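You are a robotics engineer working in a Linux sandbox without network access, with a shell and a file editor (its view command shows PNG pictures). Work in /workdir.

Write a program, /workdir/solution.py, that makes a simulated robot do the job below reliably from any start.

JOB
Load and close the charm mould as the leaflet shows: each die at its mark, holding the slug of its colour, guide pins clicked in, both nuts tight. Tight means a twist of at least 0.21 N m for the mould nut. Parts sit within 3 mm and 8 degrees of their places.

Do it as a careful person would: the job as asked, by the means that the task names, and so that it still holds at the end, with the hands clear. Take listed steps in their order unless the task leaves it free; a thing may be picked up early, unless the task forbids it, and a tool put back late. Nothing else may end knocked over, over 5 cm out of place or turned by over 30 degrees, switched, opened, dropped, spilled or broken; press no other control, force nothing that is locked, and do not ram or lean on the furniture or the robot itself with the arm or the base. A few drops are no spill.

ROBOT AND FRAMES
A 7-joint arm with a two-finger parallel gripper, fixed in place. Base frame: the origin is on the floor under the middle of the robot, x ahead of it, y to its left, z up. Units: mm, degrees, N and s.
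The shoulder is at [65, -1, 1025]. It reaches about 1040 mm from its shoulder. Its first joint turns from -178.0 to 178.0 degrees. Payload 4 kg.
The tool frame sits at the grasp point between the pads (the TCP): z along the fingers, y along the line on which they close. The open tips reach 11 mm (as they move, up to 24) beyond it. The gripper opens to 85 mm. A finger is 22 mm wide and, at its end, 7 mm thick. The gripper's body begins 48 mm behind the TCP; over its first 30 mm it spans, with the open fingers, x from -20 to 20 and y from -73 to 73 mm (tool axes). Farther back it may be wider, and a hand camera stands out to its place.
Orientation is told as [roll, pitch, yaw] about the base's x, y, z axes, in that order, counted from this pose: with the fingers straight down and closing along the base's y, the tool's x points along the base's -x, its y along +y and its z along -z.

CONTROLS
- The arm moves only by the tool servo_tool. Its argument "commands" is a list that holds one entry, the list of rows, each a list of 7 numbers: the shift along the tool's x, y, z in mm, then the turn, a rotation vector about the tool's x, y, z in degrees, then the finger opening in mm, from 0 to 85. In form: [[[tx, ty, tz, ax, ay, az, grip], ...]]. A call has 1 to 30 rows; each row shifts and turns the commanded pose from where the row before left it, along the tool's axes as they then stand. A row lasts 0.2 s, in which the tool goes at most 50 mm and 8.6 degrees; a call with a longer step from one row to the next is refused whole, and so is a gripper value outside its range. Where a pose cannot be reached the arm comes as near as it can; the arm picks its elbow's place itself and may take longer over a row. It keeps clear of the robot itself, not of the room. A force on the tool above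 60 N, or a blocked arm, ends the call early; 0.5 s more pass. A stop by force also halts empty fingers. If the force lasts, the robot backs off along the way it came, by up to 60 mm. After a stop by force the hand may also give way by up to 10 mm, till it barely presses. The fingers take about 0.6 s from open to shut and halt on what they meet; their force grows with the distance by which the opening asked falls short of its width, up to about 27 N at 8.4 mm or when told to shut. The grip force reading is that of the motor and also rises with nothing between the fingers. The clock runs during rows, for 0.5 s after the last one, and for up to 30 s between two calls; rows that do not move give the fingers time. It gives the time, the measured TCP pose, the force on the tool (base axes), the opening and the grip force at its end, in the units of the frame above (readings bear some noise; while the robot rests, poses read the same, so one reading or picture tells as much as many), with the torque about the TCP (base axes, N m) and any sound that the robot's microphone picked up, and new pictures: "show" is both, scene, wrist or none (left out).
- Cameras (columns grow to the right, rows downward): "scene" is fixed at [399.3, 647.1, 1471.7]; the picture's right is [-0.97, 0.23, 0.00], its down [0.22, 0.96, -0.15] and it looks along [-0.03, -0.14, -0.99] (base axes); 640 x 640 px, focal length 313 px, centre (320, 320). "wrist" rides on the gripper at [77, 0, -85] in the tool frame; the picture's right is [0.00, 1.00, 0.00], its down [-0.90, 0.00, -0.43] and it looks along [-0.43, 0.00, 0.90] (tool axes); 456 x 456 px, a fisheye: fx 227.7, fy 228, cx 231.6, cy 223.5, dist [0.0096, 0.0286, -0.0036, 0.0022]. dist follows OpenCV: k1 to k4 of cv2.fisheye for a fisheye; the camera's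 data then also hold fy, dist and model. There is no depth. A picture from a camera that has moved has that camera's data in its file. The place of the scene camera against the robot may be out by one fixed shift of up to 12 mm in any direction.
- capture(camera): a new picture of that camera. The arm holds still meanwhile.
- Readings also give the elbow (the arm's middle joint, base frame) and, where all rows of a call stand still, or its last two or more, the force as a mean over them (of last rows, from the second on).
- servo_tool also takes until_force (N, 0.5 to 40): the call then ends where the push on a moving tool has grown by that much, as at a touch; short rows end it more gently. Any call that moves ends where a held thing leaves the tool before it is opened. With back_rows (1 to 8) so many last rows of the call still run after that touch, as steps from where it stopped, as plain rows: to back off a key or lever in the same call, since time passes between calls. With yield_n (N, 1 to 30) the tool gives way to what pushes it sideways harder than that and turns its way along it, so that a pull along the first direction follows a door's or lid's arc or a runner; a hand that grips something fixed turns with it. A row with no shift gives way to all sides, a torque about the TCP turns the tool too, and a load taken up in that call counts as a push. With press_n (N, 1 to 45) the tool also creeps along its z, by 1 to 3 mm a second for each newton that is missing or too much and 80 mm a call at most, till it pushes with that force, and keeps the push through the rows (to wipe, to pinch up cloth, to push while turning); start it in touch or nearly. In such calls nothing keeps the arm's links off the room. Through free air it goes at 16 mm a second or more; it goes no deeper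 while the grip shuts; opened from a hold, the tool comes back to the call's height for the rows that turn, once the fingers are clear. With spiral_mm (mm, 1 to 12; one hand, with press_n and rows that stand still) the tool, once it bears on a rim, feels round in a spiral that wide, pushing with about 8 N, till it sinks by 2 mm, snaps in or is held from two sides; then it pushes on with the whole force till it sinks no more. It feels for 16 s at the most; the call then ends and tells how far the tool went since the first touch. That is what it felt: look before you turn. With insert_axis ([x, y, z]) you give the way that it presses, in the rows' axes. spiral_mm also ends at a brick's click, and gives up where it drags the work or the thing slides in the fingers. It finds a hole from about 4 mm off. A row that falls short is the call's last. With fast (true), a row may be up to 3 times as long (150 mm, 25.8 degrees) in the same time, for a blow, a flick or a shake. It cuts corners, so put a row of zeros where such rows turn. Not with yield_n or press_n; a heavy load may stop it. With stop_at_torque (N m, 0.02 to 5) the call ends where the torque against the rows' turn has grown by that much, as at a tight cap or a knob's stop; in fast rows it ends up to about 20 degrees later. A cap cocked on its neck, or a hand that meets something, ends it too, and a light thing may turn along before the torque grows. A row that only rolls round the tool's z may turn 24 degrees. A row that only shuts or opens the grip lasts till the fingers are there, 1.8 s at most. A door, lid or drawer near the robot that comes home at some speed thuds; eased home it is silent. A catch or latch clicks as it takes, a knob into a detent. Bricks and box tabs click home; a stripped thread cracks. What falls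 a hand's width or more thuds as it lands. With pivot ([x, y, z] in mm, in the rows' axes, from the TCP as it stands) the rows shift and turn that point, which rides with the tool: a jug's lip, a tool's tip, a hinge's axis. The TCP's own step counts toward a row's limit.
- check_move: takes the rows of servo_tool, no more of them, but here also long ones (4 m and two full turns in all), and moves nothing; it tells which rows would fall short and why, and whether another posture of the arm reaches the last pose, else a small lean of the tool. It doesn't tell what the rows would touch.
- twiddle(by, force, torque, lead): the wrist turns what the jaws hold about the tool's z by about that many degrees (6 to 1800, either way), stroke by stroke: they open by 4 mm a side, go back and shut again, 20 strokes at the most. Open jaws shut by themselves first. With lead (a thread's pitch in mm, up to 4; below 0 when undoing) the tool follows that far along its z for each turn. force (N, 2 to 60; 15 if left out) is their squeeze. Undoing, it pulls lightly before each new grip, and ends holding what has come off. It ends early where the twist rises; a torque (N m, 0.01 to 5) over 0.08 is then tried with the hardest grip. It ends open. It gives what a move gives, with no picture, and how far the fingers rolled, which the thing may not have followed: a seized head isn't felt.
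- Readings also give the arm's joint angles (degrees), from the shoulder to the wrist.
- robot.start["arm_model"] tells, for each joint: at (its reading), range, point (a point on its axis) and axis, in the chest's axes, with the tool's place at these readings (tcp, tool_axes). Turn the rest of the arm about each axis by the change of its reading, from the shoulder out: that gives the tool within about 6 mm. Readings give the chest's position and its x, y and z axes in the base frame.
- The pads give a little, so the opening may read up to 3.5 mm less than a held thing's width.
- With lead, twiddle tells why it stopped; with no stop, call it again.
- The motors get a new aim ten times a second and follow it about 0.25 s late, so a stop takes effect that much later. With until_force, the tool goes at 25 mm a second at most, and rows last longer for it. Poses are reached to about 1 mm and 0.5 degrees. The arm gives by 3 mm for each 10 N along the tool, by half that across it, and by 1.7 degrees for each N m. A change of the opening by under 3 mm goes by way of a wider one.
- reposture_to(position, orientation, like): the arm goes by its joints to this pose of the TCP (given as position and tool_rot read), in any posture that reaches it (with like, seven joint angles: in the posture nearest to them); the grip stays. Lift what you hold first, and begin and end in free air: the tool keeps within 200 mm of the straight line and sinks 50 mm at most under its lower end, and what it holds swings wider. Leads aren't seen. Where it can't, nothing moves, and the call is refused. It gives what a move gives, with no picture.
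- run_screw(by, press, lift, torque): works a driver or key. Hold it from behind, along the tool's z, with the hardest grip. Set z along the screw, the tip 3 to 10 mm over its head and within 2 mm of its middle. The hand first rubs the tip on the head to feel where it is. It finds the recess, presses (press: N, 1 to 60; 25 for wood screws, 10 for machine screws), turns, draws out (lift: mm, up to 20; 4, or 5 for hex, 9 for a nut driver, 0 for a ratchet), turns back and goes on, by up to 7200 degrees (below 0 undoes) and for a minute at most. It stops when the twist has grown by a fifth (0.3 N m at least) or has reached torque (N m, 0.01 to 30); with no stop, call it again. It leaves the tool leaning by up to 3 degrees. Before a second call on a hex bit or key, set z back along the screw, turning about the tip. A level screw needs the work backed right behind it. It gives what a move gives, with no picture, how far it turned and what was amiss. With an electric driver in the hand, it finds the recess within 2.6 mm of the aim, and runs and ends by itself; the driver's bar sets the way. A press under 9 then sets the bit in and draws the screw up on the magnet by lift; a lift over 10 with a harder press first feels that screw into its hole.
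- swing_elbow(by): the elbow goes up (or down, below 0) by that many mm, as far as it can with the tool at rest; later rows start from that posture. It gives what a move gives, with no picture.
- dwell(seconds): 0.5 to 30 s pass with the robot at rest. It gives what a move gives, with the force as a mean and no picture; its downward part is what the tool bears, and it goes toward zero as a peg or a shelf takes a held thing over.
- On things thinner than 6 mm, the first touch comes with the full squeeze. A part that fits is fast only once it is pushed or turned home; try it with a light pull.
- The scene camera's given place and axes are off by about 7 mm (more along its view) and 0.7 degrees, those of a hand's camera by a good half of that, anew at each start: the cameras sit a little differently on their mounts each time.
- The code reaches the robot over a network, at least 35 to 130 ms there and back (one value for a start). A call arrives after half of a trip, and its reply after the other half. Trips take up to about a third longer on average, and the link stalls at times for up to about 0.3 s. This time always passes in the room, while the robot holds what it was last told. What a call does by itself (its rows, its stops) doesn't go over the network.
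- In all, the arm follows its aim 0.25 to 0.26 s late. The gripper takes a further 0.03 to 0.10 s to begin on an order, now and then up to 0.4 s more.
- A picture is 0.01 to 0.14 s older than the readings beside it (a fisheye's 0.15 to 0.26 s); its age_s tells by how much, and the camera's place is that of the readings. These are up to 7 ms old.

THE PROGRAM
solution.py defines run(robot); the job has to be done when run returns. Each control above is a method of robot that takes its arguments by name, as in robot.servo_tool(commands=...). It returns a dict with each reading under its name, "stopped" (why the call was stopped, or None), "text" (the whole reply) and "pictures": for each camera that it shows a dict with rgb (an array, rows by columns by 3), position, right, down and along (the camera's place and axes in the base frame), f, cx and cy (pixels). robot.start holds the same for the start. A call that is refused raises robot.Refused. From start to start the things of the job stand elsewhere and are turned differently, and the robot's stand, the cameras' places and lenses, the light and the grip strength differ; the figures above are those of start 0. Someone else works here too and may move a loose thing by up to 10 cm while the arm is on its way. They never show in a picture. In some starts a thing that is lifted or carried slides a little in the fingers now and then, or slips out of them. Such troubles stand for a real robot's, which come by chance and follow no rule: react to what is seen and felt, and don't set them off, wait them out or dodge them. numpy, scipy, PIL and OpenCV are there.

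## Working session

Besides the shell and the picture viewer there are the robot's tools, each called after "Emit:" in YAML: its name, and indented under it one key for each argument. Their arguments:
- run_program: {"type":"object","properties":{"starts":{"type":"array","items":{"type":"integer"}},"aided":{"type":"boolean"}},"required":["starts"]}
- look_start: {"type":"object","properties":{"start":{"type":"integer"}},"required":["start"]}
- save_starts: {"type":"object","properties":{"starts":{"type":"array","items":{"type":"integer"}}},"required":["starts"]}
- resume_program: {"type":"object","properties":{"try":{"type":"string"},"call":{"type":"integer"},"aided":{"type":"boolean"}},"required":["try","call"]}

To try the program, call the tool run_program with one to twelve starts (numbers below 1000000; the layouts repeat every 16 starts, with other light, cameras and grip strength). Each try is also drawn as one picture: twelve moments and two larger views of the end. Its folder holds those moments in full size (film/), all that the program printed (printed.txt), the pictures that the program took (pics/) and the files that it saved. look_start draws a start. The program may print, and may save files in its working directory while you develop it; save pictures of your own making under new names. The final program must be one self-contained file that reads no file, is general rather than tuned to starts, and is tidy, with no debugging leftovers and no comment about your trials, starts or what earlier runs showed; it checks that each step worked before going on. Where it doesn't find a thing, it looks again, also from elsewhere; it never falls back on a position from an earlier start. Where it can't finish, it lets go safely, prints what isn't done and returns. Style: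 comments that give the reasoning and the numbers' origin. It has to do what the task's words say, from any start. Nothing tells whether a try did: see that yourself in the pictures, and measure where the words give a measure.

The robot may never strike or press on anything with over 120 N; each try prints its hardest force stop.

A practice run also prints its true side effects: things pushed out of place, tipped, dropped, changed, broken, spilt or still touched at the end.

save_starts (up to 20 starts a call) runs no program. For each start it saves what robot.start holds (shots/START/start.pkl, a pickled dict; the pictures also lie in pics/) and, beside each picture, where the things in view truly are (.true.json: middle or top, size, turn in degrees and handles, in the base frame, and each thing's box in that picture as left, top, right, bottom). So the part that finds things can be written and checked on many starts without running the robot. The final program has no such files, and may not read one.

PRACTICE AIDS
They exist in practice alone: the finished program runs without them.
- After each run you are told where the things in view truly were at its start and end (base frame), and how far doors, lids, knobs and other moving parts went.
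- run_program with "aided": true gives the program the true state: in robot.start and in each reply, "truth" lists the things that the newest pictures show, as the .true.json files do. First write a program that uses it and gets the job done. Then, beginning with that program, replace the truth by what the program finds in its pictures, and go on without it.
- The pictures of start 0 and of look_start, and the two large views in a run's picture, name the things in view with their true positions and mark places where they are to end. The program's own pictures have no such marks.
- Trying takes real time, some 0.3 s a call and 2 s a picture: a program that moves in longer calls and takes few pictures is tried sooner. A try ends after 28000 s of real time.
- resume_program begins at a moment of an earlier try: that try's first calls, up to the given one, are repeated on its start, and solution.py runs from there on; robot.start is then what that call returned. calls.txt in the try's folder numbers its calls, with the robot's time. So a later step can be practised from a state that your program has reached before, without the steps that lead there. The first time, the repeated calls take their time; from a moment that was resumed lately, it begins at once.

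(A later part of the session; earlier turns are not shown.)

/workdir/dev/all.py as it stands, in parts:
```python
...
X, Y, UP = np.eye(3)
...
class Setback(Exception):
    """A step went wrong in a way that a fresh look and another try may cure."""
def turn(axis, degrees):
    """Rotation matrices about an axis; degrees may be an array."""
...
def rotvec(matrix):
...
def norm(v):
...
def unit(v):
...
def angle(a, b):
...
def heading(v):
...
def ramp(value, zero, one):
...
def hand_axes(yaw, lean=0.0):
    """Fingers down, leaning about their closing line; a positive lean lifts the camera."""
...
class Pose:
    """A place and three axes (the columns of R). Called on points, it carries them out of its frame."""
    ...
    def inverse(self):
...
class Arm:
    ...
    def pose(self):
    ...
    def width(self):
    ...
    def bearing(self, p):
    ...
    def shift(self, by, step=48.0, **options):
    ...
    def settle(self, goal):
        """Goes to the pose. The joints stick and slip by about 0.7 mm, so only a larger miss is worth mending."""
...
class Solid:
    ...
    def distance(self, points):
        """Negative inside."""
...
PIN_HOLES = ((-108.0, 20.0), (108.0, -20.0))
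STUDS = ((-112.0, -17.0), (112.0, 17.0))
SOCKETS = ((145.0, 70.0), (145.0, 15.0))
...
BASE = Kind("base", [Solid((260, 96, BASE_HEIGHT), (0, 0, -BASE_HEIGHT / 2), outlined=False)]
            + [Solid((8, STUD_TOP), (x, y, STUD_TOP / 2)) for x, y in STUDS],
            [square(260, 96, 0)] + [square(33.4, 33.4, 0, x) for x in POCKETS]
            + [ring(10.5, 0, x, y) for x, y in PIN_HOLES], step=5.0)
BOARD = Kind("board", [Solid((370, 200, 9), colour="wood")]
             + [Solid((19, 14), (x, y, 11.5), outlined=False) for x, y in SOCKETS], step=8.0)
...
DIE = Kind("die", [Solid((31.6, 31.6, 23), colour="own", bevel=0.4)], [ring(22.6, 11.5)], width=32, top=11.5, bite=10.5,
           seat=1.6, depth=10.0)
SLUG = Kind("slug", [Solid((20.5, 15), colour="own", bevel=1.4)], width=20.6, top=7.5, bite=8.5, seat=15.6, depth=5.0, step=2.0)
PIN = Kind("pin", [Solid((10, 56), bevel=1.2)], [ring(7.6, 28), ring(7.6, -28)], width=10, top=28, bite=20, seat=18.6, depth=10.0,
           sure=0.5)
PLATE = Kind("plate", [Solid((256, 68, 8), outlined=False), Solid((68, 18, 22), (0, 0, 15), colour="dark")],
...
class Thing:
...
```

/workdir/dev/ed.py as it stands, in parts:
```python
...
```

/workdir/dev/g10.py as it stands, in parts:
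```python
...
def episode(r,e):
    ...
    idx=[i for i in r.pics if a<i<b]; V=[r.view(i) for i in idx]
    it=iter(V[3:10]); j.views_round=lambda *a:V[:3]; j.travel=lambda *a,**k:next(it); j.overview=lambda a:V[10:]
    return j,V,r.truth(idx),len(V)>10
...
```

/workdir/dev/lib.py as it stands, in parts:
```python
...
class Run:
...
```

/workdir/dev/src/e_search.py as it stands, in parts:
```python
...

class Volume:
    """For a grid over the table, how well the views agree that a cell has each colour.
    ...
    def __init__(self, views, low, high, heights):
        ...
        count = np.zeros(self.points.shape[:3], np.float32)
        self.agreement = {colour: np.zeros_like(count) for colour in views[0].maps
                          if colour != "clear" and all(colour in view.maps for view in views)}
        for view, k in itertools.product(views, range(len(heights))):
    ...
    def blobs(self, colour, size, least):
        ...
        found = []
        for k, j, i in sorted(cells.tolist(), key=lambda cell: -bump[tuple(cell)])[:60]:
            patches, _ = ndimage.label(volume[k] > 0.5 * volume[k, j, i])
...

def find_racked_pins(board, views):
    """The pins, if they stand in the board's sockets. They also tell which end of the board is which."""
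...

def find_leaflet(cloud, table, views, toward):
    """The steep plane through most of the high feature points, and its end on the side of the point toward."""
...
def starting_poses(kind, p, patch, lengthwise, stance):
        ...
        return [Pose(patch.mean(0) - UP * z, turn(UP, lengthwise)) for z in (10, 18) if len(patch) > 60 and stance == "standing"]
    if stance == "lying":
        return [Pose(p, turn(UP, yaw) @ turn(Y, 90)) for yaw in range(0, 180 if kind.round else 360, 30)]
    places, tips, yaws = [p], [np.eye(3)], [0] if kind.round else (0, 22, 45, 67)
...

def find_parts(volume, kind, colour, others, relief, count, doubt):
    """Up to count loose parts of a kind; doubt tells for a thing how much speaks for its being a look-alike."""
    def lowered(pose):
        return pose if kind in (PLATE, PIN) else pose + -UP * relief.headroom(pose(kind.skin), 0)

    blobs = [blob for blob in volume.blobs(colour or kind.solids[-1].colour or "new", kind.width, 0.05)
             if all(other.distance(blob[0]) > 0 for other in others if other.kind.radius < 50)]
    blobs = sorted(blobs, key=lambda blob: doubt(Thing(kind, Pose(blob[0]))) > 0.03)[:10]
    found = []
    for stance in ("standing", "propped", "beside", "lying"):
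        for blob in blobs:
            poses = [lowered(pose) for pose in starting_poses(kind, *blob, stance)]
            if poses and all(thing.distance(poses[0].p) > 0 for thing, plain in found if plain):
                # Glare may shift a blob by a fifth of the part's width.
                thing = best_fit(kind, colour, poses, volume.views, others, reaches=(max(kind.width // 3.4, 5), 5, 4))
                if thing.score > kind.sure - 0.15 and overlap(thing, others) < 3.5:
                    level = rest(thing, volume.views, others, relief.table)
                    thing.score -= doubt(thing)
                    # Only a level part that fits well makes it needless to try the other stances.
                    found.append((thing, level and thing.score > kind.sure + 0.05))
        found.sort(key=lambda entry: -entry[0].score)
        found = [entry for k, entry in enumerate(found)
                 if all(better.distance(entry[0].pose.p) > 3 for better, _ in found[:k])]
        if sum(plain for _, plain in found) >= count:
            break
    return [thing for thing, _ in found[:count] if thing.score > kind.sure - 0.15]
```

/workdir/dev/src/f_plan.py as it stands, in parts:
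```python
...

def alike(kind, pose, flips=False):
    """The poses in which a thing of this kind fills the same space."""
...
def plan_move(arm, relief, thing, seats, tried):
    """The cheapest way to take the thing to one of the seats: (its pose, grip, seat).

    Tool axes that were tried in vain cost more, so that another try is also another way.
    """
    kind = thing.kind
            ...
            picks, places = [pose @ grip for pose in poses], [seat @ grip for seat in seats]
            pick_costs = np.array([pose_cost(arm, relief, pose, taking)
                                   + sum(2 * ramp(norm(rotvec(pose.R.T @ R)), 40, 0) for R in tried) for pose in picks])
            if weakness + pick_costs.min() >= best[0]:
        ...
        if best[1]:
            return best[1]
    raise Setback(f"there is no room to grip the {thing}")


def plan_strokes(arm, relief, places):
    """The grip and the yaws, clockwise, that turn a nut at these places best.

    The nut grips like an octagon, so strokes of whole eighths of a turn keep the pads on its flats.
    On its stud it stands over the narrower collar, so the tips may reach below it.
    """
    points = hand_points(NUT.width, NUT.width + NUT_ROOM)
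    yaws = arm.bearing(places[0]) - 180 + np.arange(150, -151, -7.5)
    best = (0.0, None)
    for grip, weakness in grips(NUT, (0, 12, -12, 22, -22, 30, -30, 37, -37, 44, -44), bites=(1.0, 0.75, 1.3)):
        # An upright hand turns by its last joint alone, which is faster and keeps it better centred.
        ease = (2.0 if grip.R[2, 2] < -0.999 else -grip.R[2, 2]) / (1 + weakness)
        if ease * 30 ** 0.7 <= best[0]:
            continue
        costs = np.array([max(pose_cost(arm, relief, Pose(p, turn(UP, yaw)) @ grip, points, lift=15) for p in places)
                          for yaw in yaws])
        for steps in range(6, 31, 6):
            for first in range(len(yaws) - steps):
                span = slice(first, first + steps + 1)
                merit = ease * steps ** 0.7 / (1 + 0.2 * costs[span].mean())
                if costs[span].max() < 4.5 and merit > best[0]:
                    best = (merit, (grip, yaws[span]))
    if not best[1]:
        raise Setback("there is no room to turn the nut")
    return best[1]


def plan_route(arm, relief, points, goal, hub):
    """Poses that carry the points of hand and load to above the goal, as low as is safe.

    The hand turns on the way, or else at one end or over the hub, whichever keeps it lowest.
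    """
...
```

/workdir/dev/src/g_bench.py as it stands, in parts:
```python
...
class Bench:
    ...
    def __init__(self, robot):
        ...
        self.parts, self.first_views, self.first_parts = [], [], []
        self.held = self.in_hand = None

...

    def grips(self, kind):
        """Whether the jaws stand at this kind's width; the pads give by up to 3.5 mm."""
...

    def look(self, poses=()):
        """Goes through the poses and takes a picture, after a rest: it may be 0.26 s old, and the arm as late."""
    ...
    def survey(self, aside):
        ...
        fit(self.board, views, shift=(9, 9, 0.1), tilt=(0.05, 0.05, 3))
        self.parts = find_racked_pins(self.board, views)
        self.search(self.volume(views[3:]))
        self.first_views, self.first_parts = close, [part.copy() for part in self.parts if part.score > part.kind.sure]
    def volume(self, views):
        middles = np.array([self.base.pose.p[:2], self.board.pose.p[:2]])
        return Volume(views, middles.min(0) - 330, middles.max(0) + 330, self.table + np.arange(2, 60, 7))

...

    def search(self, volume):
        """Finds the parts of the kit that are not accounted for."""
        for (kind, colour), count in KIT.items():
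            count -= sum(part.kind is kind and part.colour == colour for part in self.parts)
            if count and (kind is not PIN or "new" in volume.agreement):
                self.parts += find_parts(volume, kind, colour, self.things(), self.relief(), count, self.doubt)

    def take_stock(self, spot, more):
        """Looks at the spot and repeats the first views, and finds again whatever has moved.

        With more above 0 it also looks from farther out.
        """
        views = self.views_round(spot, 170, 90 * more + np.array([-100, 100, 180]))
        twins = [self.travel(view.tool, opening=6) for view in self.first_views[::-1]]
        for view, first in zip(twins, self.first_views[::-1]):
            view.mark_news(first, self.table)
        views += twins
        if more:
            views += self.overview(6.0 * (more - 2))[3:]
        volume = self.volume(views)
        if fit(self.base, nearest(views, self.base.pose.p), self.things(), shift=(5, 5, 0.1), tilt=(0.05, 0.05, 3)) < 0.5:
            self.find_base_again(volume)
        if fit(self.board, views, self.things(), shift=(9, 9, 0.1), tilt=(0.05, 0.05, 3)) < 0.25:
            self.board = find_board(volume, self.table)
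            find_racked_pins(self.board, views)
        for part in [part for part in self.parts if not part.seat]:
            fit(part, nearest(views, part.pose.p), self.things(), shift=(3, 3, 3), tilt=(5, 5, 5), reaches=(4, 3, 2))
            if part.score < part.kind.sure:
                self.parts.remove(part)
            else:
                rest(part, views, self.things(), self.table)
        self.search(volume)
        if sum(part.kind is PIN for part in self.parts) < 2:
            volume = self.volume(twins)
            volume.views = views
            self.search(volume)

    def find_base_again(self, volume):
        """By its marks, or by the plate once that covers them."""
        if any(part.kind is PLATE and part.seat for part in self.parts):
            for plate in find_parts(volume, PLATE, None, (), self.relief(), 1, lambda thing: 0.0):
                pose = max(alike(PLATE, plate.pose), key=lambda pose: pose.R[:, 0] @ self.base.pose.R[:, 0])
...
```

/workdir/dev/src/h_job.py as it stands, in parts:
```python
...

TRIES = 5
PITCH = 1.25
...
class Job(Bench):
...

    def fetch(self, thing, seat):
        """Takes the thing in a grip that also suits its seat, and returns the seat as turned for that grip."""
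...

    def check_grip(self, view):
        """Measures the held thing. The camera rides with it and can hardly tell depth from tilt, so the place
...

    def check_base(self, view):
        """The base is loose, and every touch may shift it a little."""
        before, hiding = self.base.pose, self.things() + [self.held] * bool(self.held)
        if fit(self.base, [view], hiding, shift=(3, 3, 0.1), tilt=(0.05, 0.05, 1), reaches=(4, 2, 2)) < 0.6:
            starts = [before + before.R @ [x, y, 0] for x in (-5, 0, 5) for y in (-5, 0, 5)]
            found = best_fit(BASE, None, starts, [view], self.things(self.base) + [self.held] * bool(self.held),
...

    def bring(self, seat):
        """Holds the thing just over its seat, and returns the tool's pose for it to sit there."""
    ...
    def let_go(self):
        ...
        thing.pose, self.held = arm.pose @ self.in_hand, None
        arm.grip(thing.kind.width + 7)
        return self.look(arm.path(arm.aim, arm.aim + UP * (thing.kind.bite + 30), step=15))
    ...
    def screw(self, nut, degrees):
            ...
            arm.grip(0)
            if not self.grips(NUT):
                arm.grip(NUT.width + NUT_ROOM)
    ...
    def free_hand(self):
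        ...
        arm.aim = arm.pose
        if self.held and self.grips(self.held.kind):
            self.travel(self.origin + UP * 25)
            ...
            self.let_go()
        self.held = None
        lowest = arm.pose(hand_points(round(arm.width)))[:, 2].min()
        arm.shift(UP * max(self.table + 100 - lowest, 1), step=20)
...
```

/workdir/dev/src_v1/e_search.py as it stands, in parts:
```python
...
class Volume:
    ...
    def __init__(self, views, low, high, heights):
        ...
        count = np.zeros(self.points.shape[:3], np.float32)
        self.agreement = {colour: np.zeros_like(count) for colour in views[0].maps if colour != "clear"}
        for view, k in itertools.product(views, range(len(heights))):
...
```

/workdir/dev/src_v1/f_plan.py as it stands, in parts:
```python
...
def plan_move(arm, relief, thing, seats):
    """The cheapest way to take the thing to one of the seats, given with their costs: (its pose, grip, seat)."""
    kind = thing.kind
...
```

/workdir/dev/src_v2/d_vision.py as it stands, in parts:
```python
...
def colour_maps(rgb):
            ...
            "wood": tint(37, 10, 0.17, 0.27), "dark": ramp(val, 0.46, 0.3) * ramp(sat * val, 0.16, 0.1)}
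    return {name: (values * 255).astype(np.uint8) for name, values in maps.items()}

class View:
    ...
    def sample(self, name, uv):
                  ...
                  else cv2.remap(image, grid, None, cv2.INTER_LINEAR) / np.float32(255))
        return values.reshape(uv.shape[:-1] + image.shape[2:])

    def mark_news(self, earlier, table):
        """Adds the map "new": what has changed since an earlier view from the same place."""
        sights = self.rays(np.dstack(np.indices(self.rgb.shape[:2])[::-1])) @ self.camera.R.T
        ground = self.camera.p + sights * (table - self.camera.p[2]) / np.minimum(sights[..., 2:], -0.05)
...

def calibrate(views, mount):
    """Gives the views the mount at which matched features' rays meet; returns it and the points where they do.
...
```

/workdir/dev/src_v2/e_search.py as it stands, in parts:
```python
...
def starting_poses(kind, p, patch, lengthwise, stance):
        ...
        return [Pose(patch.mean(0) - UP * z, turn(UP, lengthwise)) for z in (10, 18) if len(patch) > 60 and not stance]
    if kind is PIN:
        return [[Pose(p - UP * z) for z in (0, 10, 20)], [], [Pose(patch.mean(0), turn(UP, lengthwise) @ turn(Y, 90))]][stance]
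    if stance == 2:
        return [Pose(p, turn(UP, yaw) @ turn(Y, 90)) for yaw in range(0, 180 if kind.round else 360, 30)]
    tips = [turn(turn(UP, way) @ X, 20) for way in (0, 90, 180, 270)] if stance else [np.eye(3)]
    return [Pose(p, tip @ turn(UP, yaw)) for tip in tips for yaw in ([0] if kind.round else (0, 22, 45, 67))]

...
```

View /workdir/pics/b.png

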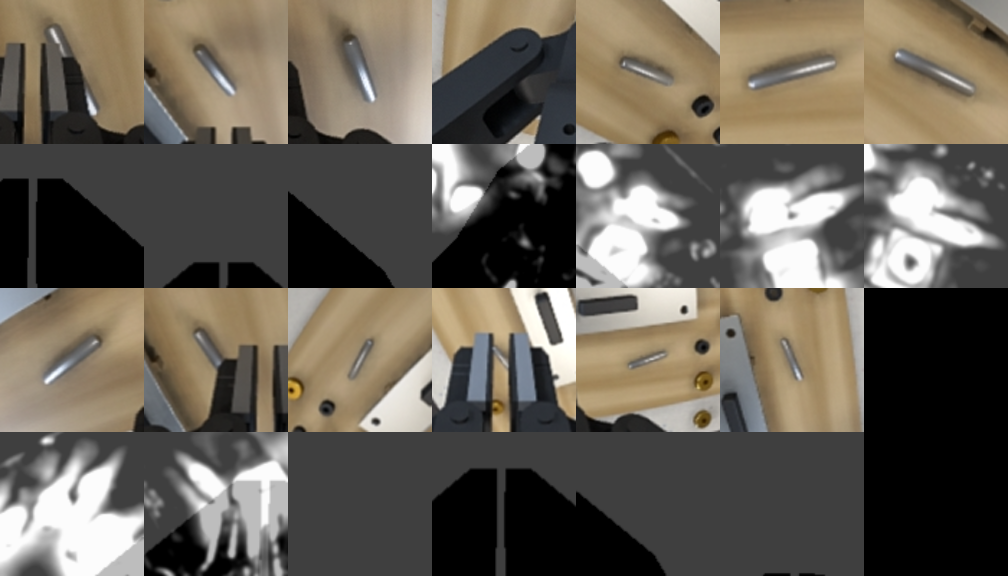

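```bash
cd /workdir/dev; python - <<'E'
from ed import *
between('d_vision.py','    def mark_news','def calibrate','\n')
s=open('/workdir/dev/src/d_vision.py').read().replace('image.shape[2:])\n\n\n\ndef calibrate','image.shape[2:])\n\n\ndef calibrate'); open('/workdir/dev/src/d_vision.py','w').write(s)
sub('d_vision.py','''    return {name: (values * 255)''','''    # A steel pin has no colour of its own; it stands out from the median of its surroundings by being thin.
    root = (np.sqrt(np.clip(rgb, 0, 1)) * 255).astype(np.uint8)
    maps["thin"] = ramp(cv2.GaussianBlur(norm(root - cv2.medianBlur(root, 31).astype(np.float32)), (0, 0), 1.5), 6, 30)
    return {name: (values * 255)''')
sub('e_search.py','''{colour: np.zeros_like(count) for colour in views[0].maps
                          if colour != "clear" and all(colour in view.maps for view in views)}''','''{colour: np.zeros_like(count) for colour in views[0].maps if colour != "clear"}''')
E
cat > v4.py <<'E'
from v2 import *
r=Run('014_start78'); ims=[]
for e in (3,4,5):
    j,V,T,more=episode(r,e); j.parts=[t for t in j.parts if t.seat or t.kind is not PIN]
    pin=[t for t in T if t.kind is PIN and t.tilt>45][0]
    vol=j.volume(V); A=vol.agreement['thin']
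    ims.append(cv2.resize((np.hstack([A[0],A[2]])*255).clip(0,255).astype(np.uint8)[::-1],None,fx=1.3,fy=1.3))
    if e==3: crops(V,pin.pose.p,'thin',h=50)
    print(e,[(k,p.round().tolist(),len(patch),round(l)) for k,(p,patch,l) in enumerate(vol.blobs('thin',10,0.05)) if norm(p-pin.pose.p)<35])
cv2.imwrite('/workdir/pics/b.png',np.vstack(ims[:2]))
E
python v4.py
```

```text
3 [(0, [461.0, 275.0, 796.0], 115, 147), (11, [504.0, 247.0, 789.0], 153, 147), (37, [481.0, 260.0, 796.0], 118, 146)]
4 [(1, [461.0, 275.0, 789.0], 136, 147)]
5 [(2, [461.0, 275.0, 789.0], 149, 146), (7, [501.0, 250.0, 789.0], 149, 146)]
```

View /workdir/pics/b.png

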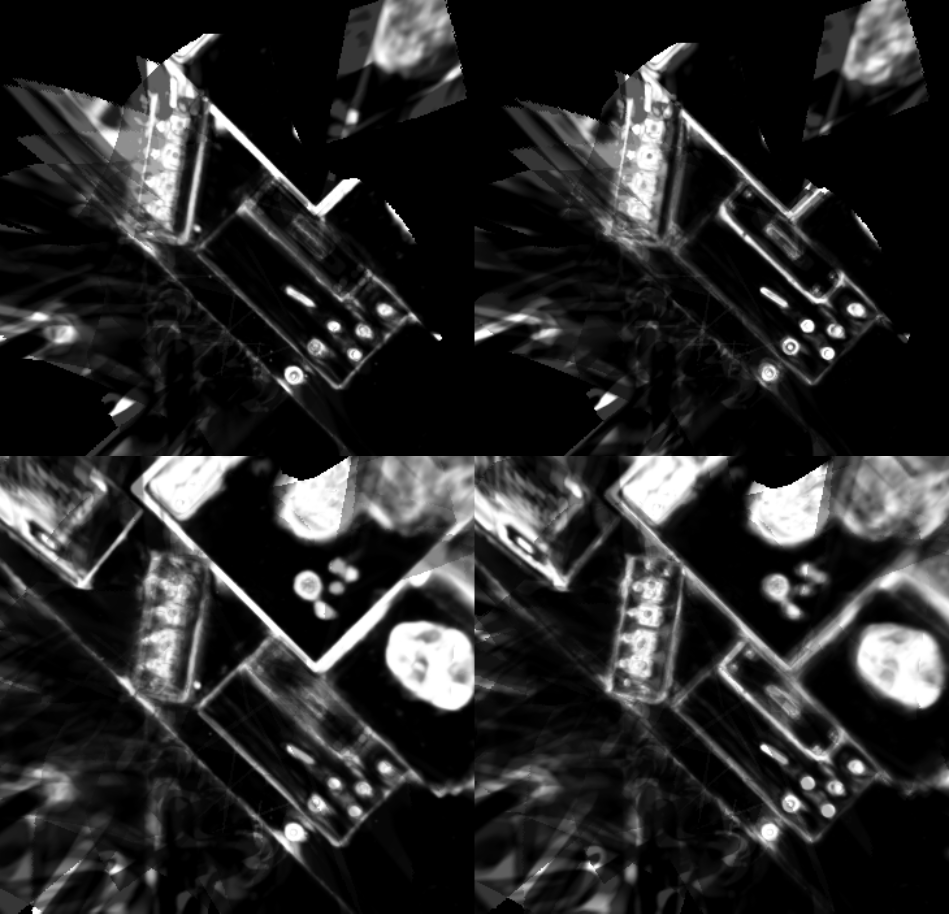

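```bash
cd /workdir/dev; python - <<'E'
from ed import *
between('e_search.py','def find_racked_pins','def find_leaflet','''def standing_pins(places, views, others):
    """Pins fitted upright at each of the places, the best first."""
    pins = [best_fit(PIN, None, [Pose(p)], views, others, shift=(4, 4, 1), tilt=(1, 1, 1)) for p in places]
    return sorted(pins, key=lambda pin: -pin.score)


def socket_places(board):
    return [board.pose((x, y, 4.5 + PIN.top)) for x, y in SOCKETS]


def orient_board(board, views):
    """The pins in their sockets tell which end of the board is which."""
    ends = [Thing(BOARD, board.pose @ Pose((0, 0, 0), turn(UP, yaw))) for yaw in (0, 180)]
    board.pose = max(ends, key=lambda end: sum(pin.score for pin in standing_pins(socket_places(end), views, [end]))).pose


''')
sub('e_search.py','''    if stance == "lying":
        return''','''    if kind is PIN:
        # A lying pin makes blobs at its ends; if it lies against something, the patch does not tell its direction.
        ways = {"standing": [], "propped": [], "lying": [lengthwise, lengthwise + 180], "beside": range(0, 360, 15)}[stance]
        return [Pose(p + 22 * turn(UP, way) @ X, turn(UP, way) @ turn(Y, 90)) for way in ways] or [Pose(p)] * (stance == "standing")
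    if stance == "lying":
        return''')
between('e_search.py','def find_parts',None,'''def find_parts(volume, kind, colour, others, relief, count, doubt):
    """Up to count loose parts of a kind; doubt tells for a thing how much speaks for its being a look-alike."""
    def lowered(pose):
        return pose if kind is PLATE else pose + -UP * relief.headroom(pose(kind.skin), 0)

    blobs = [blob for blob in volume.blobs(colour or kind.solids[-1].colour or "thin", kind.width, 0.05)
             if all(other.distance(blob[0]) > 0 for other in others if other.kind.radius < 50)]
    blobs = sorted(blobs, key=lambda blob: doubt(Thing(kind, Pose(blob[0]))) > 0.03)[:20 if kind is PIN else 10]
    found = []
    for stance in ("standing", "propped", "lying", "beside"):
        for blob in blobs:
            poses = [lowered(pose) for pose in starting_poses(kind, *blob, stance)]
            if poses and all(thing.distance(blob[0]) > 3 for thing, plain in found if plain):
                # Glare may shift a blob by a fifth of the part's width.
                thing = best_fit(kind, colour, poses, volume.views, others, reaches=(max(kind.width // 3.4, 5), 5, 4))
                if thing.score > LIKELY and overlap(thing, others) < 3.5:
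                    level = rest(thing, volume.views, others, relief.table)
                    thing.score -= doubt(thing)
                    # Only a level part that fits well makes it needless to try the other stances.
                    found.append((thing, level and thing.score > CERTAIN))
        found.sort(key=lambda entry: -entry[0].score)
        found = [entry for k, entry in enumerate(found)
                 if all(better.distance(entry[0].pose.p) > 3 for better, _ in found[:k])]
        if sum(plain or thing.score > CERTAIN + 0.1 and stance != "standing" for thing, plain in found) >= count:
            break
    return [thing for thing, _ in found[:count] if thing.score > LIKELY]


''')
sub('e_search.py','''class Volume:''','''LIKELY, CERTAIN = 0.5, 0.68   # scores of fits: the kit's parts reach 0.6 to 0.95, look-alikes stay under 0.6


class Volume:''')
sub('g_bench.py','''        self.parts = find_racked_pins(self.board, views)
''','''        orient_board(self.board, views)
        self.parts = []
''')
sub('g_bench.py','np.arange(2, 60, 7)','np.arange(2, 75, 7)')
between('g_bench.py','    def search','    def find_base_again','''    def search(self, volume):
        """Finds the parts of the kit that are not accounted for."""
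        def lacking(kind, colour=None):
            return KIT[kind, colour] - sum(part.kind is kind and part.colour == colour for part in self.parts)

        places = socket_places(self.board) + [self.base.pose((x, y, PIN.seat + 5)) for x, y in PIN_HOLES]
        pins = standing_pins([p for p in places if all(part.distance(p) > 0 for part in self.parts)], volume.views, self.things())
        self.parts += [pin for pin in pins[:lacking(PIN)] if pin.score > LIKELY]
        for kind, colour in KIT:
            if lacking(kind, colour):
                self.parts += find_parts(volume, kind, colour, self.things(), self.relief(), lacking(kind, colour), self.doubt)

    def take_stock(self, spot, more):
        """Looks at the spot and the whole bench, and finds again whatever has moved.

        With more above 0 it also looks from farther out.
        """
        views = self.views_round(spot, 170, 90 * more + np.array([-100, 100, 180])) + self.close_views()
        if more:
            views += self.overview(6.0 * (more - 2))[3:]
        volume = self.volume(views)
        if not self.follow_base(views):
            self.find_base_again(volume)
        if fit(self.board, views, self.things(), shift=(9, 9, 0.1), tilt=(0.05, 0.05, 3)) < 0.25:
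            way, self.board = self.board.pose.R[:, 0], find_board(volume, self.table)
            self.board.pose = max(alike(BOARD, self.board.pose), key=lambda pose: pose.R[:, 0] @ way)
        for part in [part for part in self.parts if not part.seat]:
            fit(part, nearest(views, part.pose.p), self.things(), shift=(3, 3, 3), tilt=(5, 5, 5), reaches=(4, 3, 2))
            # A pin's outline fits nearly as well anywhere along its axis, so it is always sought anew.
            if part.score < part.kind.sure or part.kind is PIN:
                self.parts.remove(part)
            else:
                rest(part, views, self.things(), self.table)
        self.search(volume)

    def follow_base(self, views):
        """Measures the base near where it was: it is loose, and every touch may shift it a little."""
        before, hiding = self.base.pose, self.things(self.base) + [self.held] * bool(self.held)
        if fit(self.base, nearest(views, before.p), hiding, shift=(3, 3, 0.1), tilt=(0.05, 0.05, 1), reaches=(4, 2, 2)) > 0.6:
            return True
        starts = [before @ Pose((x, y, 0), turn(UP, yaw)) for x in (-6, 0, 6) for y in (-6, 0, 6) for yaw in (-2, 0, 2)]
        found = best_fit(BASE, None, starts, views, hiding, shift=(5, 5, 0.1), tilt=(0.05, 0.05, 2))
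        self.base.pose = found.pose if found.score > 0.45 else before
        return found.score > 0.45

''')
between('h_job.py','    def check_base','    def bring','''    def check_base(self, view):
        if not self.follow_base([view]):
            raise Setback("the base is not where it was")

''')
sub('../g10.py',"it=iter(V[3:10]); j.views_round=lambda *a:V[:3]; j.travel=lambda *a,**k:next(it);","j.views_round=lambda *a:V[:3]; j.close_views=lambda:V[3:10];")
E
(python g10.py 014_start64:0:1 014_start69 014_start66 > o1.txt 2>&1 &  python g10.py 014_start78 014_start72 014_start70:0 > o2.txt 2>&1; wait); cat o1.txt o2.txt
```

```text
014_start64 0 10 8s n=15 bas79 pla78 slu88 slu88 slu77 slu77 nut82 nut83 col94 col83 pin83 pin81 die77
014_start64 1 17 8s n=15 bas81 pla76 slu84 slu81 slu78 slu74 nut77 nut77 col84 col77 pin78 pin73 die71
014_start69 0 10 8s n=15 bas81 pla70 slu81 slu84 nut80 nut75 col90 col93 pin82/t1 pin62 slu79
014_start69 1 17 10s n=15 bas80 pla69 slu87 slu84 nut75 nut66 col95 col91 pin79/t1 pin63/t1 slu82
014_start69 2 10 63s n=15 bas78 pla71 nut81 nut75 col92 col90 pin77 pin57/ERR347/t10
014_start69 3 10 7s n=15 bas74 nut78 nut81
014_start69 4 10 13s n=15 bas31
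014_start66 0 10 6s n=15 bas73
014_start66 1 17 8s n=15 bas73
014_start66 2 17 8s n=15 bas72
014_start66 3 17 8s n=15 bas68
014_start78 0 10 9s n=15 bas78 pla75 die86 die77 slu90 slu79 slu88 slu77 nut91 nut83 col87 col87 pin80 pin78 die85
014_start78 1 17 12s n=15 bas79 pla79 die91 die83 slu91 slu89 slu90 slu84 nut92 nut88 col92 col93 pin82 pin78 die87
014_start78 2 10 11s n=15 bas83 pla79 die83 slu90 slu87 slu89 slu84 nut89 nut85 col91 col92 pin83 pin82 die88
014_start78 3 10 15s n=15 bas84 pla77 nut87 nut79 col82 col84 pin79/t90
014_start78 4 17 17s n=15 bas78 pla78 nut90 nut85 col91 col90 pin77/t90
014_start78 5 17 17s n=15 bas84 pla78 nut90 nut86 col84 col83 pin73/t90
014_start78 6 17 16s n=15 bas81 pla79 nut89 nut85 col90 col91 pin76/t90
014_start72 0 10 11s n=15 bas87 nut79 nut87/t23 col91 pla76 col94
014_start70 0 10 5s n=15 bas72 nut80 nut82 col83/t90
```

```bash
cd /workdir/dev; cat > v5.py <<'E'
from v2 import *
r=Run('014_start69')
j,V,T,more=episode(r,2)
print([(t.pose.p,t.tilt) for t in T if t.kind is PIN],[(t.pose.p,angle(t.pose.R[:,2],UP),t.score) for t in r.things(6) if t.kind is PIN],socket_places(j.board))
pin=[t for t in r.things(6) if t.kind is PIN and abs(t.score-0.79)<0.02][0]
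crops(V,pin.pose.p,'thin',h=50,things=[pin])
j.parts=[t for t in j.parts if t.seat or t.kind is not PIN]
vol=j.volume(V)
print([(k,p.round().tolist(),len(patch),round(l)) for k,(p,patch,l) in enumerate(vol.blobs('thin',10,0.05)) if norm(p-pin.pose.p)<35])
j,V,T,more=episode(r,4); print(j.base.pose.p,heading(j.base.pose.R[:,0])); print(j.follow_base(V),j.base.pose.p,heading(j.base.pose.R[:,0]),[(t.pose.p,heading(t.pose.R[:,0])) for t in T if t.kind is BASE], fit(j.base,nearest(V,j.base.pose.p),j.things()))
j,V,T,more=episode(r,4); j.find_base_again(j.volume(V)); print(j.base.pose.p,heading(j.base.pose.R[:,0]))
E
python v5.py
```

```text
[(array([386., 560., 835.]), 0), (array([516., 332., 817.]), 0)] [(array([516.16, 332.59, 816.95]), np.float64(0.0006206100543066374), np.float64(0.763067882969347)), (array([386.18, 560.12, 834.1 ]), np.float64(0.0008414592258939116), np.float64(0.7861264181387245))] [array([555.84, 370.86, 816.16]), array([516.9 , 332.02, 816.11])]
[(39, [388.0, 557.0, 845.0], 42, 88), (41, [388.0, 559.0, 810.0], 154, 129)]
[127.69 691.64 805.5 ] -141.67848615945016
True [126.94 685.47 805.61] -143.3275128952315 [(array([127. , 685. , 805.4]), np.float64(-143.0))] 0.7635628486622523Traceback (most recent call last):
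  File "/workdir/dev/v5.py", line 11, in <module>
    j,V,T,more=episode(r,4); j.find_base_again(j.volume(V)); print(j.base.pose.p,heading(j.base.pose.R[:,0]))
                             ~~~~~~~~~~~~~~~~~^^^^^^^^^^^^^
  File "/workdir/dev/all.py", line 1170, in find_base_again
    raise Setback("the mould is not to be seen")
lib.Setback: the mould is not to be seen
```

View /workdir/pics/a.png

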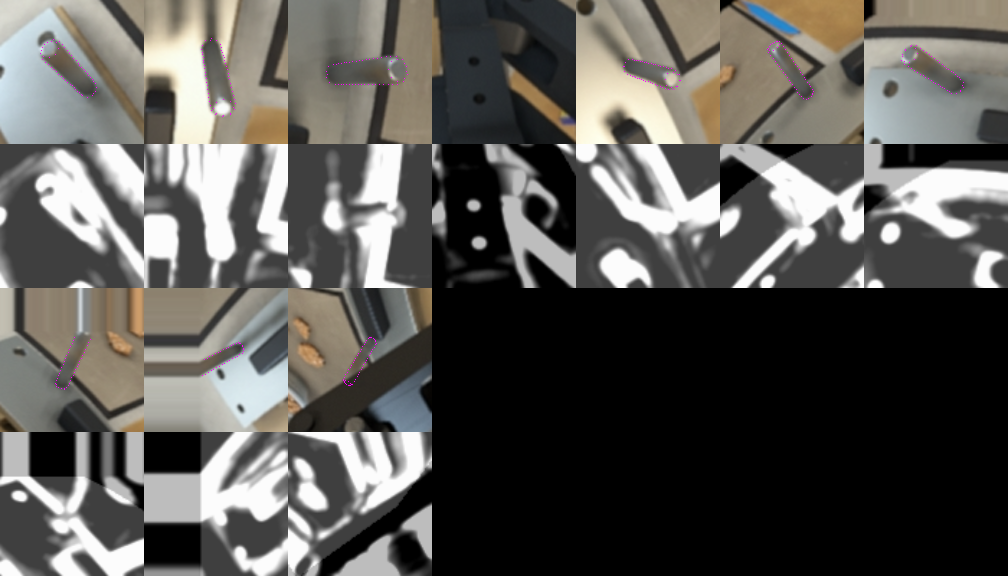

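```bash
cd /workdir/dev; python - <<'E'
from ed import *
sub('e_search.py','''> 0.03)[:20 if kind is PIN else 10]
''','''> 0.03)
''')
sub('e_search.py','''        for blob in blobs:
            poses = [lowered''','''        # Much on a table is thin, so for a pin many more blobs are tried.
        for blob in blobs[:70 if kind is PIN and stance != "beside" else 10]:
            poses = [lowered''')
sub('e_search.py','[tuple(cell)])[:60]:','[tuple(cell)])[:150]:')
sub('g_bench.py','1, lambda thing: 0.0):','1, self.doubt):')
E
python g10.py 014_start69:2 014_start78:3:5 & cat > v5.py <<'E'
from v2 import *
r=Run('014_start69')
j,V,T,more=episode(r,4); vol=j.volume(V); P=[t for t in T if t.kind is PLATE][0]; print(P.pose.p)
print([(k,p.round().tolist(),len(patch),patch.mean(0).round().tolist(),round(l)) for k,(p,patch,l) in enumerate(vol.blobs('dark',18,0.05)) if norm(p-P.pose.p)<55])
print(best_fit(PLATE,None,[P.pose],V,()).score)
j.find_base_again(vol); print(j.base.pose.p,heading(j.base.pose.R[:,0]))
E
python v5.py; wait
```

```text
[127. 685. 833.]
[(8, [150.0, 705.0, 845.0], 364, [131.0, 680.0, 845.0], 38), (10, [103.0, 670.0, 845.0], 364, [131.0, 680.0, 845.0], 38), (41, [113.0, 730.0, 838.0], 432, [93.0, 730.0, 838.0], 13), (46, [100.0, 720.0, 838.0], 503, [85.0, 731.0, 838.0], 7), (120, [125.0, 697.0, 817.0], 587, [132.0, 674.0, 817.0], 74)]
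0.5517597092462879
014_start69 2 10 17s n=15 bas78 pla71 nut81 nut75 col92 col90 pin77 pin80
014_start78 3 10 39s n=15 bas84 pla77 nut87 nut79 col82 col84 pin79/t90
014_start78 5 17 42s n=15 bas84 pla78 nut90 nut86 col84 col83 pin73/t90Traceback (most recent call last):
  File "/workdir/dev/v5.py", line 6, in <module>
    j.find_base_again(vol); print(j.base.pose.p,heading(j.base.pose.R[:,0]))
    ~~~~~~~~~~~~~~~~~^^^^^
  File "/workdir/dev/all.py", line 1171, in find_base_again
    raise Setback("the mould is not to be seen")
lib.Setback: the mould is not to be seen
```

```bash
cd /workdir/dev; python - <<'E'
from ed import *
between('g_bench.py','    def find_base_again',None,'''    def find_base_again(self, volume):
        """By its marks, or by the plate's handle once the plate covers them."""
        before = self.base.pose
        if any(part.kind is PLATE and part.seat for part in self.parts):
            guesses = [Pose(patch.mean(0), turn(UP, way)) for p, patch, way in volume.blobs("dark", PLATE.width, 0.05)
                       if p[2] > before.p[2] + PLATE.seat + 4 and norm(p - before.p) < 170][:5]
        else:
            guesses = [find_base(volume).pose]
        for guess in guesses:
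            pose = max(alike(BASE, guess), key=lambda pose: pose.R[:, 0] @ before.R[:, 0])
            self.base.pose = Pose([*pose.p[:2], before.p[2]], pose.R)
            if self.follow_base(volume.views):
                return
        self.base.pose = before
        raise Setback("the mould is not to be seen")


''')
E
python v5.py | tail -1
cat > v6.py <<'E'
from v2 import *
r=Run('014_start70'); j,V,T,more=episode(r,0); j.take_stock(np.zeros(3),0)
c=[t for t in j.parts if t.kind is COLLAR and not t.seat][0]; print(c.pose.p,c.pose.R[:,2],j.board.pose.inverse(c.pose.p),j.board.pose.R.T@c.pose.R[:,2],j.base.pose.inverse(c.pose.p),j.arm.bearing(c.pose.p),norm((c.pose.p-j.arm.shoulder)[:2]))
for t in j.things():
    if t is not c and t.distance(c.pose.p)<90: print(t,t.pose.p,t.distance(c.pose.p))
v=nearest(V,c.pose.p)
sheet([draw(w,[c],3,(c.pose.p,75)) for w in v[:4]],2)
rel=j.relief(c); arm=j.arm; kind=COLLAR
poses=alike(kind,c.pose,True); taking=hand_points(kind.width,kind.width+11); leaving=hand_points(kind.width, kind.width + 7)
for st in STUDS:
  seats=alike(kind,j.base.pose@Pose((*st,kind.seat))); print('stud',st,[ (t.seat.p[:2]) for t in j.parts if t.kind is COLLAR and t.seat])
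  for grip,w in grips(kind,(22,-22,33,-33,45,-45,60,-60,70,-70,80,-80)):
    pc=np.array([pose_cost(arm,rel,p@grip,taking) for p in poses]); qc=np.array([pose_cost(arm,rel,p@grip,leaving) for p in seats])
    if np.isfinite(pc.min()) or abs(angle(grip.R[:,2],-UP)-45)<1: print(round(angle(grip.R[:,2],-UP)*np.sign(grip.R[2,0])),grip.p.round(1),round(w,1),'pick',pc.min().round(1),'place',qc.min().round(1))
E
python v6.py
```

```text
[126.77 685.37 805.57] -143.32891586177666
[633.83 352.6  789.44] [0.8  0.59 0.  ] [112.64 112.86   5.57] [ 0.15  0.99 -0.  ] [ 287.94 -331.13  -18.84] 31.581369475906893 673.4678192760989
board [474.36 352.27 783.95] 12.863668014367818
stud (-112.0, -17.0) [array([-112.,  -17.])]
45 [11.2  0.  21.3] 0.7 pick inf place inf
45 [11.2  0.  23.4] 1.8 pick inf place inf
45 [14.2  0.  21.3] 1.9 pick inf place inf
45 [14.2  0.  23.4] 3.1 pick inf place inf
45 [ 8.2  0.  21.3] 0.6 pick inf place inf
45 [ 8.2  0.  23.4] 1.6 pick inf place inf
-45 [-11.2   0.   21.3] 0.7 pick inf place inf
-45 [-11.2   0.   23.4] 1.8 pick inf place inf
-45 [-14.2   0.   21.3] 1.9 pick inf place inf
-45 [-14.2   0.   23.4] 3.1 pick inf place inf
-45 [-8.2  0.  21.3] 0.6 pick inf place inf
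-45 [-8.2  0.  23.4] 1.6 pick inf place inf
stud (112.0, 17.0) [array([-112.,  -17.])]
45 [11.2  0.  21.3] 0.7 pick inf place 1.9
45 [11.2  0.  23.4] 1.8 pick inf place 1.9
45 [14.2  0.  21.3] 1.9 pick inf place 1.9
45 [14.2  0.  23.4] 3.1 pick inf place 1.9
45 [ 8.2  0.  21.3] 0.6 pick inf place 1.9
45 [ 8.2  0.  23.4] 1.6 pick inf place 1.9
-45 [-11.2   0.   21.3] 0.7 pick inf place 1.9
-45 [-11.2   0.   23.4] 1.8 pick inf place 1.9
-45 [-14.2   0.   21.3] 1.9 pick inf place 1.9
-45 [-14.2   0.   23.4] 3.1 pick inf place 1.9
-45 [-8.2  0.  21.3] 0.6 pick inf place 1.9
-45 [-8.2  0.  23.4] 1.6 pick inf place 1.9
```

View /workdir/pics/a.png

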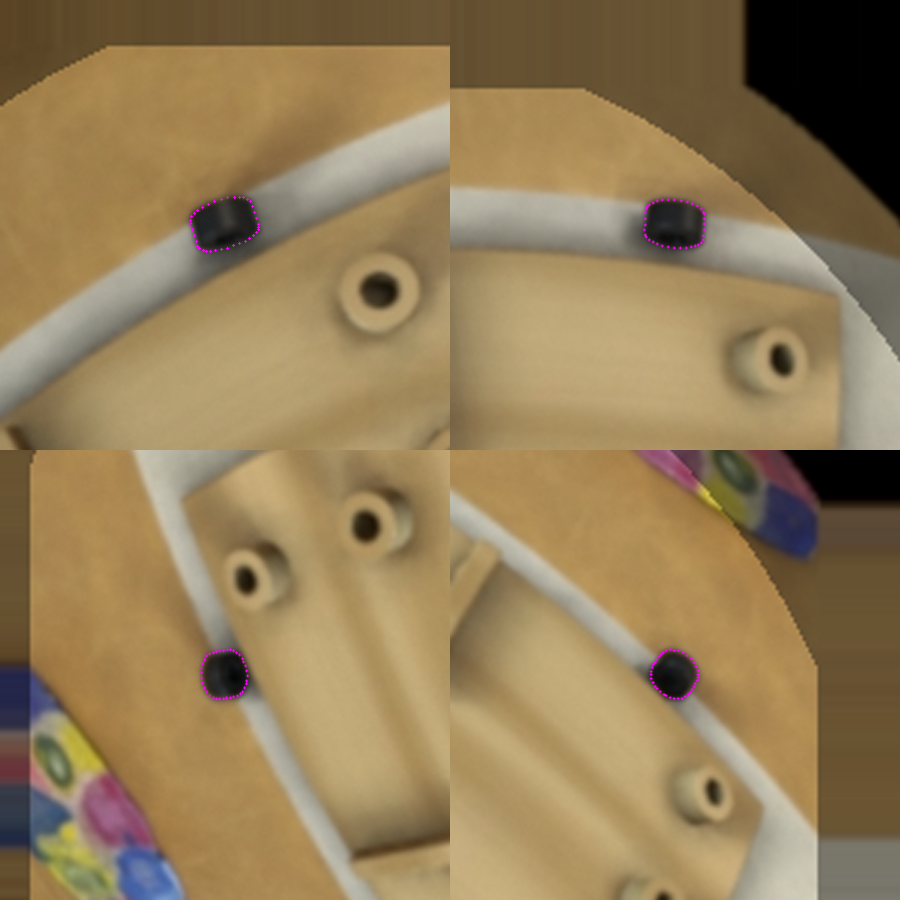

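```bash
cd /workdir/dev; python - <<'E'
from ed import *
sub('e_search.py','''                if thing.score > LIKELY and overlap''','''                if kind is DIE:
                    # Only its bore tells which way up a die is, and a bore in glare shows weakly.
                    upset = best_fit(DIE, colour, [thing.pose @ Pose((0, 0, 0), turn(X, 180))], volume.views, others, reaches=())
                    thing = upset if upset.score > thing.score + 0.15 else thing
                if thing.score > LIKELY and overlap''')
sub('f_plan.py','''    """The cheapest way to take the thing to one of the seats: (its pose, grip, seat).
''','''    """The cheapest way, if there is one, to take the thing to one of the seats: (its pose, grip, seat).
''')
sub('f_plan.py','''pose_cost(arm, relief, pose, taking)
                                   + sum(2 * ramp(norm(rotvec(pose.R.T @ R)), 40, 0) for R in tried) for pose in picks])''','''pose_cost(arm, relief, pose, taking) + staleness(pose, tried) for pose in picks])''')
sub('f_plan.py','''(its pose, grip, seat).

    Tool axes that were tried in vain cost more, so that another try is also another way.
    """''','''(its pose, grip, seat)."""''')
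sub('f_plan.py','''def alike(kind''','''def staleness(pose, tried):
    """Tool axes that were tried in vain cost more, so that another try is also another way."""
    return sum(2 * ramp(norm(rotvec(pose.R.T @ R)), 40, 0) for R in tried)


def alike(kind''')
sub('f_plan.py','''            return best[1]
    raise Setback(f"there is no room to grip the {thing}")
''','''            break
    return best[1]


def plan_shift(arm, relief, thing, spots, tried):
    """A way to move an awkward part to one of the roomy spots: (grip, its width, the tool's pose over the spot).

    Any two opposite sides will do. The part keeps its stance, but a die that is upside down is rolled onto its side.
    """
    kind = thing.kind
    roll = kind is DIE and thing.pose.R[2, 2] < -0.6
    picks = [(np.inf,)]
    for pose, (axis, width) in itertools.product(alike(kind, thing.pose), ((1, kind.width), (2, 2 * kind.top))):
        if abs(pose.R[2, axis]) < 0.14 and kind is not PLATE:
            # On the round side of a lying part the tips must pass its middle.
            depths = (4, 2.5) if kind.round and axis == 1 and abs(pose.R[2, 2]) < 0.6 else (4, 2, 0, -3)
            for yaw, lean, aside, depth in itertools.product((-90, 90), (45, -45) if roll else (0, 15, -15), range(-9, 10, 3), depths):
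                R = hand_axes(heading(pose.R[:, axis]) + yaw, lean)
                pick = Pose(pose.p + R @ [aside, 0, depth - fingertip(width)], R)
                cost = pose_cost(arm, relief, pick, hand_points(width, width + 8)) + staleness(pick, tried)
                picks.append((cost + (aside / 7) ** 2 - depth / 5, pick, width, lean))
    if np.isinf(min(pick[0] for pick in picks)):
        raise Setback(f"there is no room to grip the {thing}")
    _, pick, width, lean = min(picks, key=lambda pick: pick[0])
    grip, best = thing.pose.inverse @ pick, (np.inf, None)
    for spot, yaw in itertools.product(spots, range(0, 360, 30)):
        R = hand_axes(yaw, -lean if roll else lean) @ grip.R.T
        place = Pose(spot - UP * (kind.corners @ R[2]).min(), R) @ grip
        # A lying part is next taken by a hand that leans toward its top, which is easiest toward the robot.
        cost = pose_cost(arm, relief, place, hand_points(width, width + 7)) - R[:2, 2] @ unit(arm.shoulder - spot)[:2]
        best = min(best, (cost, place), key=lambda option: option[0])
    if not best[1]:
        raise Setback(f"there is no room to set the {thing} down")
    return grip, width, best[1]
''')
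between('g_bench.py','    def grips','    def look','''    def grips(self, width):
        """Whether the jaws stand at this width; the pads give by up to 3.5 mm."""
        return -3.5 < self.arm.width - width < 2.5

    def check(self, went=True):
        if self.held and not self.grips(self.held_width):
            raise Setback(f"the {self.held} slipped out")
        if not went:
            raise Setback(f"the arm was stopped: {self.arm.reply['stopped'] or 'out of reach'}")

''')
sub('g_bench.py','self.held = self.in_hand = None','self.held = self.held_width = self.in_hand = None')
between('h_job.py','    def fetch','    def check_grip','''    def take(self, thing, grip, width, room):
        """Grips the thing across this width, with the jaws opened wider by room, and lifts it."""
        arm = self.arm
        view = self.travel(thing.pose @ grip + UP * 45, opening=width + room)
        if fit(thing, [view], self.things(), shift=(3, 3, 0.1), tilt=(0.1, 0.1, 4)) < thing.kind.sure - 0.15:
            raise Setback(f"the {thing} is not where it was")
        goal = thing.pose @ grip
        self.tried.append(goal.R)
        bite = thing.pose(thing.kind.corners)[:, 2].max() - goal(hand_points(width))[:, 2].min()
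        self.check(arm.settle(goal + UP * (bite + 8)))
        self.check(arm.shift(UP * (goal.p - arm.pose.p), until_force=5, still=1))
        arm.grip(0)
        if not self.grips(width):
            arm.grip(max(arm.width, width) + 8)
            raise Setback(f"the jaws did not close on the {thing}")
        self.held, self.held_width, self.origin = thing, width, arm.pose
        # The pads centre and square what they hold.
        self.in_hand = Pose(arm.pose.inverse(thing.pose.p) * [1, 0, 1], grip.R.T)
        self.check(arm.shift(UP * 24, step=8))

    def put_down(self, place):
        """Sets the held thing down by feel, with the tool at about this pose."""
        self.travel(place + UP * 25)
        self.arm.settle(place + UP * 18)
        if self.held.kind is PIN and abs(self.held.pose.R[2, 2]) > 0.6:
            self.lower(place)
        else:
            self.arm.shift(-UP * 24, step=4, until_force=3.5)
        self.let_go()

    def fetch(self, thing, seat):
        """Takes the thing in a grip that also suits its seat, and returns the seat as turned for that grip."""
        relief = self.relief(thing)
        plan = plan_move(self.arm, relief, thing, alike(thing.kind, self.base.pose @ seat), self.tried)
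        if not plan:
            spots = [self.board.pose((x, y, 4.5)) for x in range(-140, 91, 33) for y in (-50, 0, 50)]
            others = [other for other in self.things(thing) if other is not self.board]
            spots.sort(key=lambda spot: -min(other.distance(spot) for other in others))
            grip, width, place = plan_shift(self.arm, relief, thing, spots[:4], self.tried)
            self.take(thing, grip, width, room=8)
            self.put_down(place)
            raise Setback(f"the {thing} had to be set aside first")
        thing.pose, grip, seat = plan
        self.take(thing, grip, thing.kind.width, room=11)
        return self.base.pose.inverse @ seat

''')
sub('h_job.py','arm.grip(thing.kind.width + 7)','arm.grip(self.held_width + 7)')
sub('h_job.py','self.grips(NUT)','self.grips(NUT.width)')
between('h_job.py','        if self.held and self.grips(self.held.kind):','        self.held = None\n','''        if self.held and self.grips(self.held_width):
            self.put_down(self.origin)
''')
sub('h_job.py','TRIES = 5','TRIES = 7')
E
cat > v6.py <<'E'
from v2 import *
r=Run('014_start70'); j,V,T,more=episode(r,0); j.take_stock(np.zeros(3),0)
c=[t for t in j.parts if t.kind is COLLAR and not t.seat][0]
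def show(j,c,seat):
    rel=j.relief(c); t=time.time()
    plan=plan_move(j.arm,rel,c,alike(c.kind,j.base.pose@seat),[])
    if plan:
        p,g,s=plan; print('direct',c,'pick slant',angle((p@g).R[:,2],-UP).round(),'place slant',angle((s@g).R[:,2],-UP).round(),g.p,'low',(p@g)(hand_points(c.kind.width))[:,2].min()-j.table,f'{time.time()-t:.0f}s'); return True
    spots = [j.board.pose((x, y, 4.5)) for x in range(-140, 91, 33) for y in (-50, 0, 50)]
    others = [other for other in j.things(c) if other is not j.board]
    spots.sort(key=lambda spot: -min(other.distance(spot) for other in others))
    g,w,pl=plan_shift(j.arm,rel,c,spots[:4],[]); pk=c.pose@g
    print('shift',c,w,'slant',angle(pk.R[:,2],-UP).round(),'in hand',g.inverse.p,'low',pk(hand_points(w))[:,2].min()-j.table,'to',j.board.pose.inverse((pl@g.inverse).p),(pl@g.inverse).R[:,2],f'{time.time()-t:.0f}s')
    c.pose=pl@g.inverse
if __name__=='__main__':
    for k in range(3):
        if show(j,c,Pose((112,17,COLLAR.seat))): break
    r=Run('014_start78'); j,V,T,more=episode(r,3); j.take_stock(np.zeros(3),0)
    c=[t for t in j.parts if t.kind is PIN and not t.seat][0]
    show(j,c,Pose((108,-20,PIN.seat)))
    c.pose=j.board.pose@Pose((0,-105.2,0.5),turn(Y,90))
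    for k in range(3):
        if show(j,c,Pose((108,-20,PIN.seat))): break
    th=r.things(0); j.parts=th[3:]; c=[t for t in j.parts if t.kind is DIE][0]; c.pose=c.pose@Pose((0,0,0),turn(X,180))
    for k in range(3):
        if show(j,c,Pose((-72,0,DIE.seat))): break
    for K,seat in ((SLUG,Pose((-72,0,SLUG.seat))),(NUT,Pose((112,17,NUT.seat)))):
        c=[t for t in j.parts if t.kind is K][0]; c.pose=Pose(c.pose.p+UP*(K.width/2-K.top),turn(UP,40)@turn(Y,90))
        for k in range(3):
            if show(j,c,seat): break
E
python v6.py
```

```text
shift collar 10 slant 0.0 in hand [-0.    0.   24.14] low 9.488200134792464 to [-140.01  -50.     14.  ] [-0.5  -0.87  0.  ] 10s
direct collar pick slant 30.0 place slant 60.0 [20.29  0.   18.03] low 11.74099687759201 1s
direct pin pick slant 30.0 place slant 60.0 [-23.41   0.    29.6 ] low 10.072120707032468 2s
shift pin 56 slant 0.0 in hand [ 9.    0.   17.66] low 1.9140434746307164 to [ -8.01 -49.99   9.54] [-0.87 -0.5  -0.  ] 7s
direct pin pick slant 30.0 place slant 60.0 [23.41  0.   29.6 ] low 10.114951308866353 2s
shift red die 32 slant 45.0 in hand [ 3.    0.   19.23] low 11.939027126214341 to [ 57.98 -49.96  20.3 ] [-0. -1. -0.] 1s
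direct red die pick slant 45.0 place slant 45.0 [-16.65   0.    25.21] low 16.203489155184457 1s
direct red slug pick slant 20.0 place slant 70.0 [17.76  0.   17.54] low 10.788645234940077 2s
direct nut pick slant 18.0 place slant 80.0 [-20.33   0.    10.93] low 3.6445055262132655 3s
```

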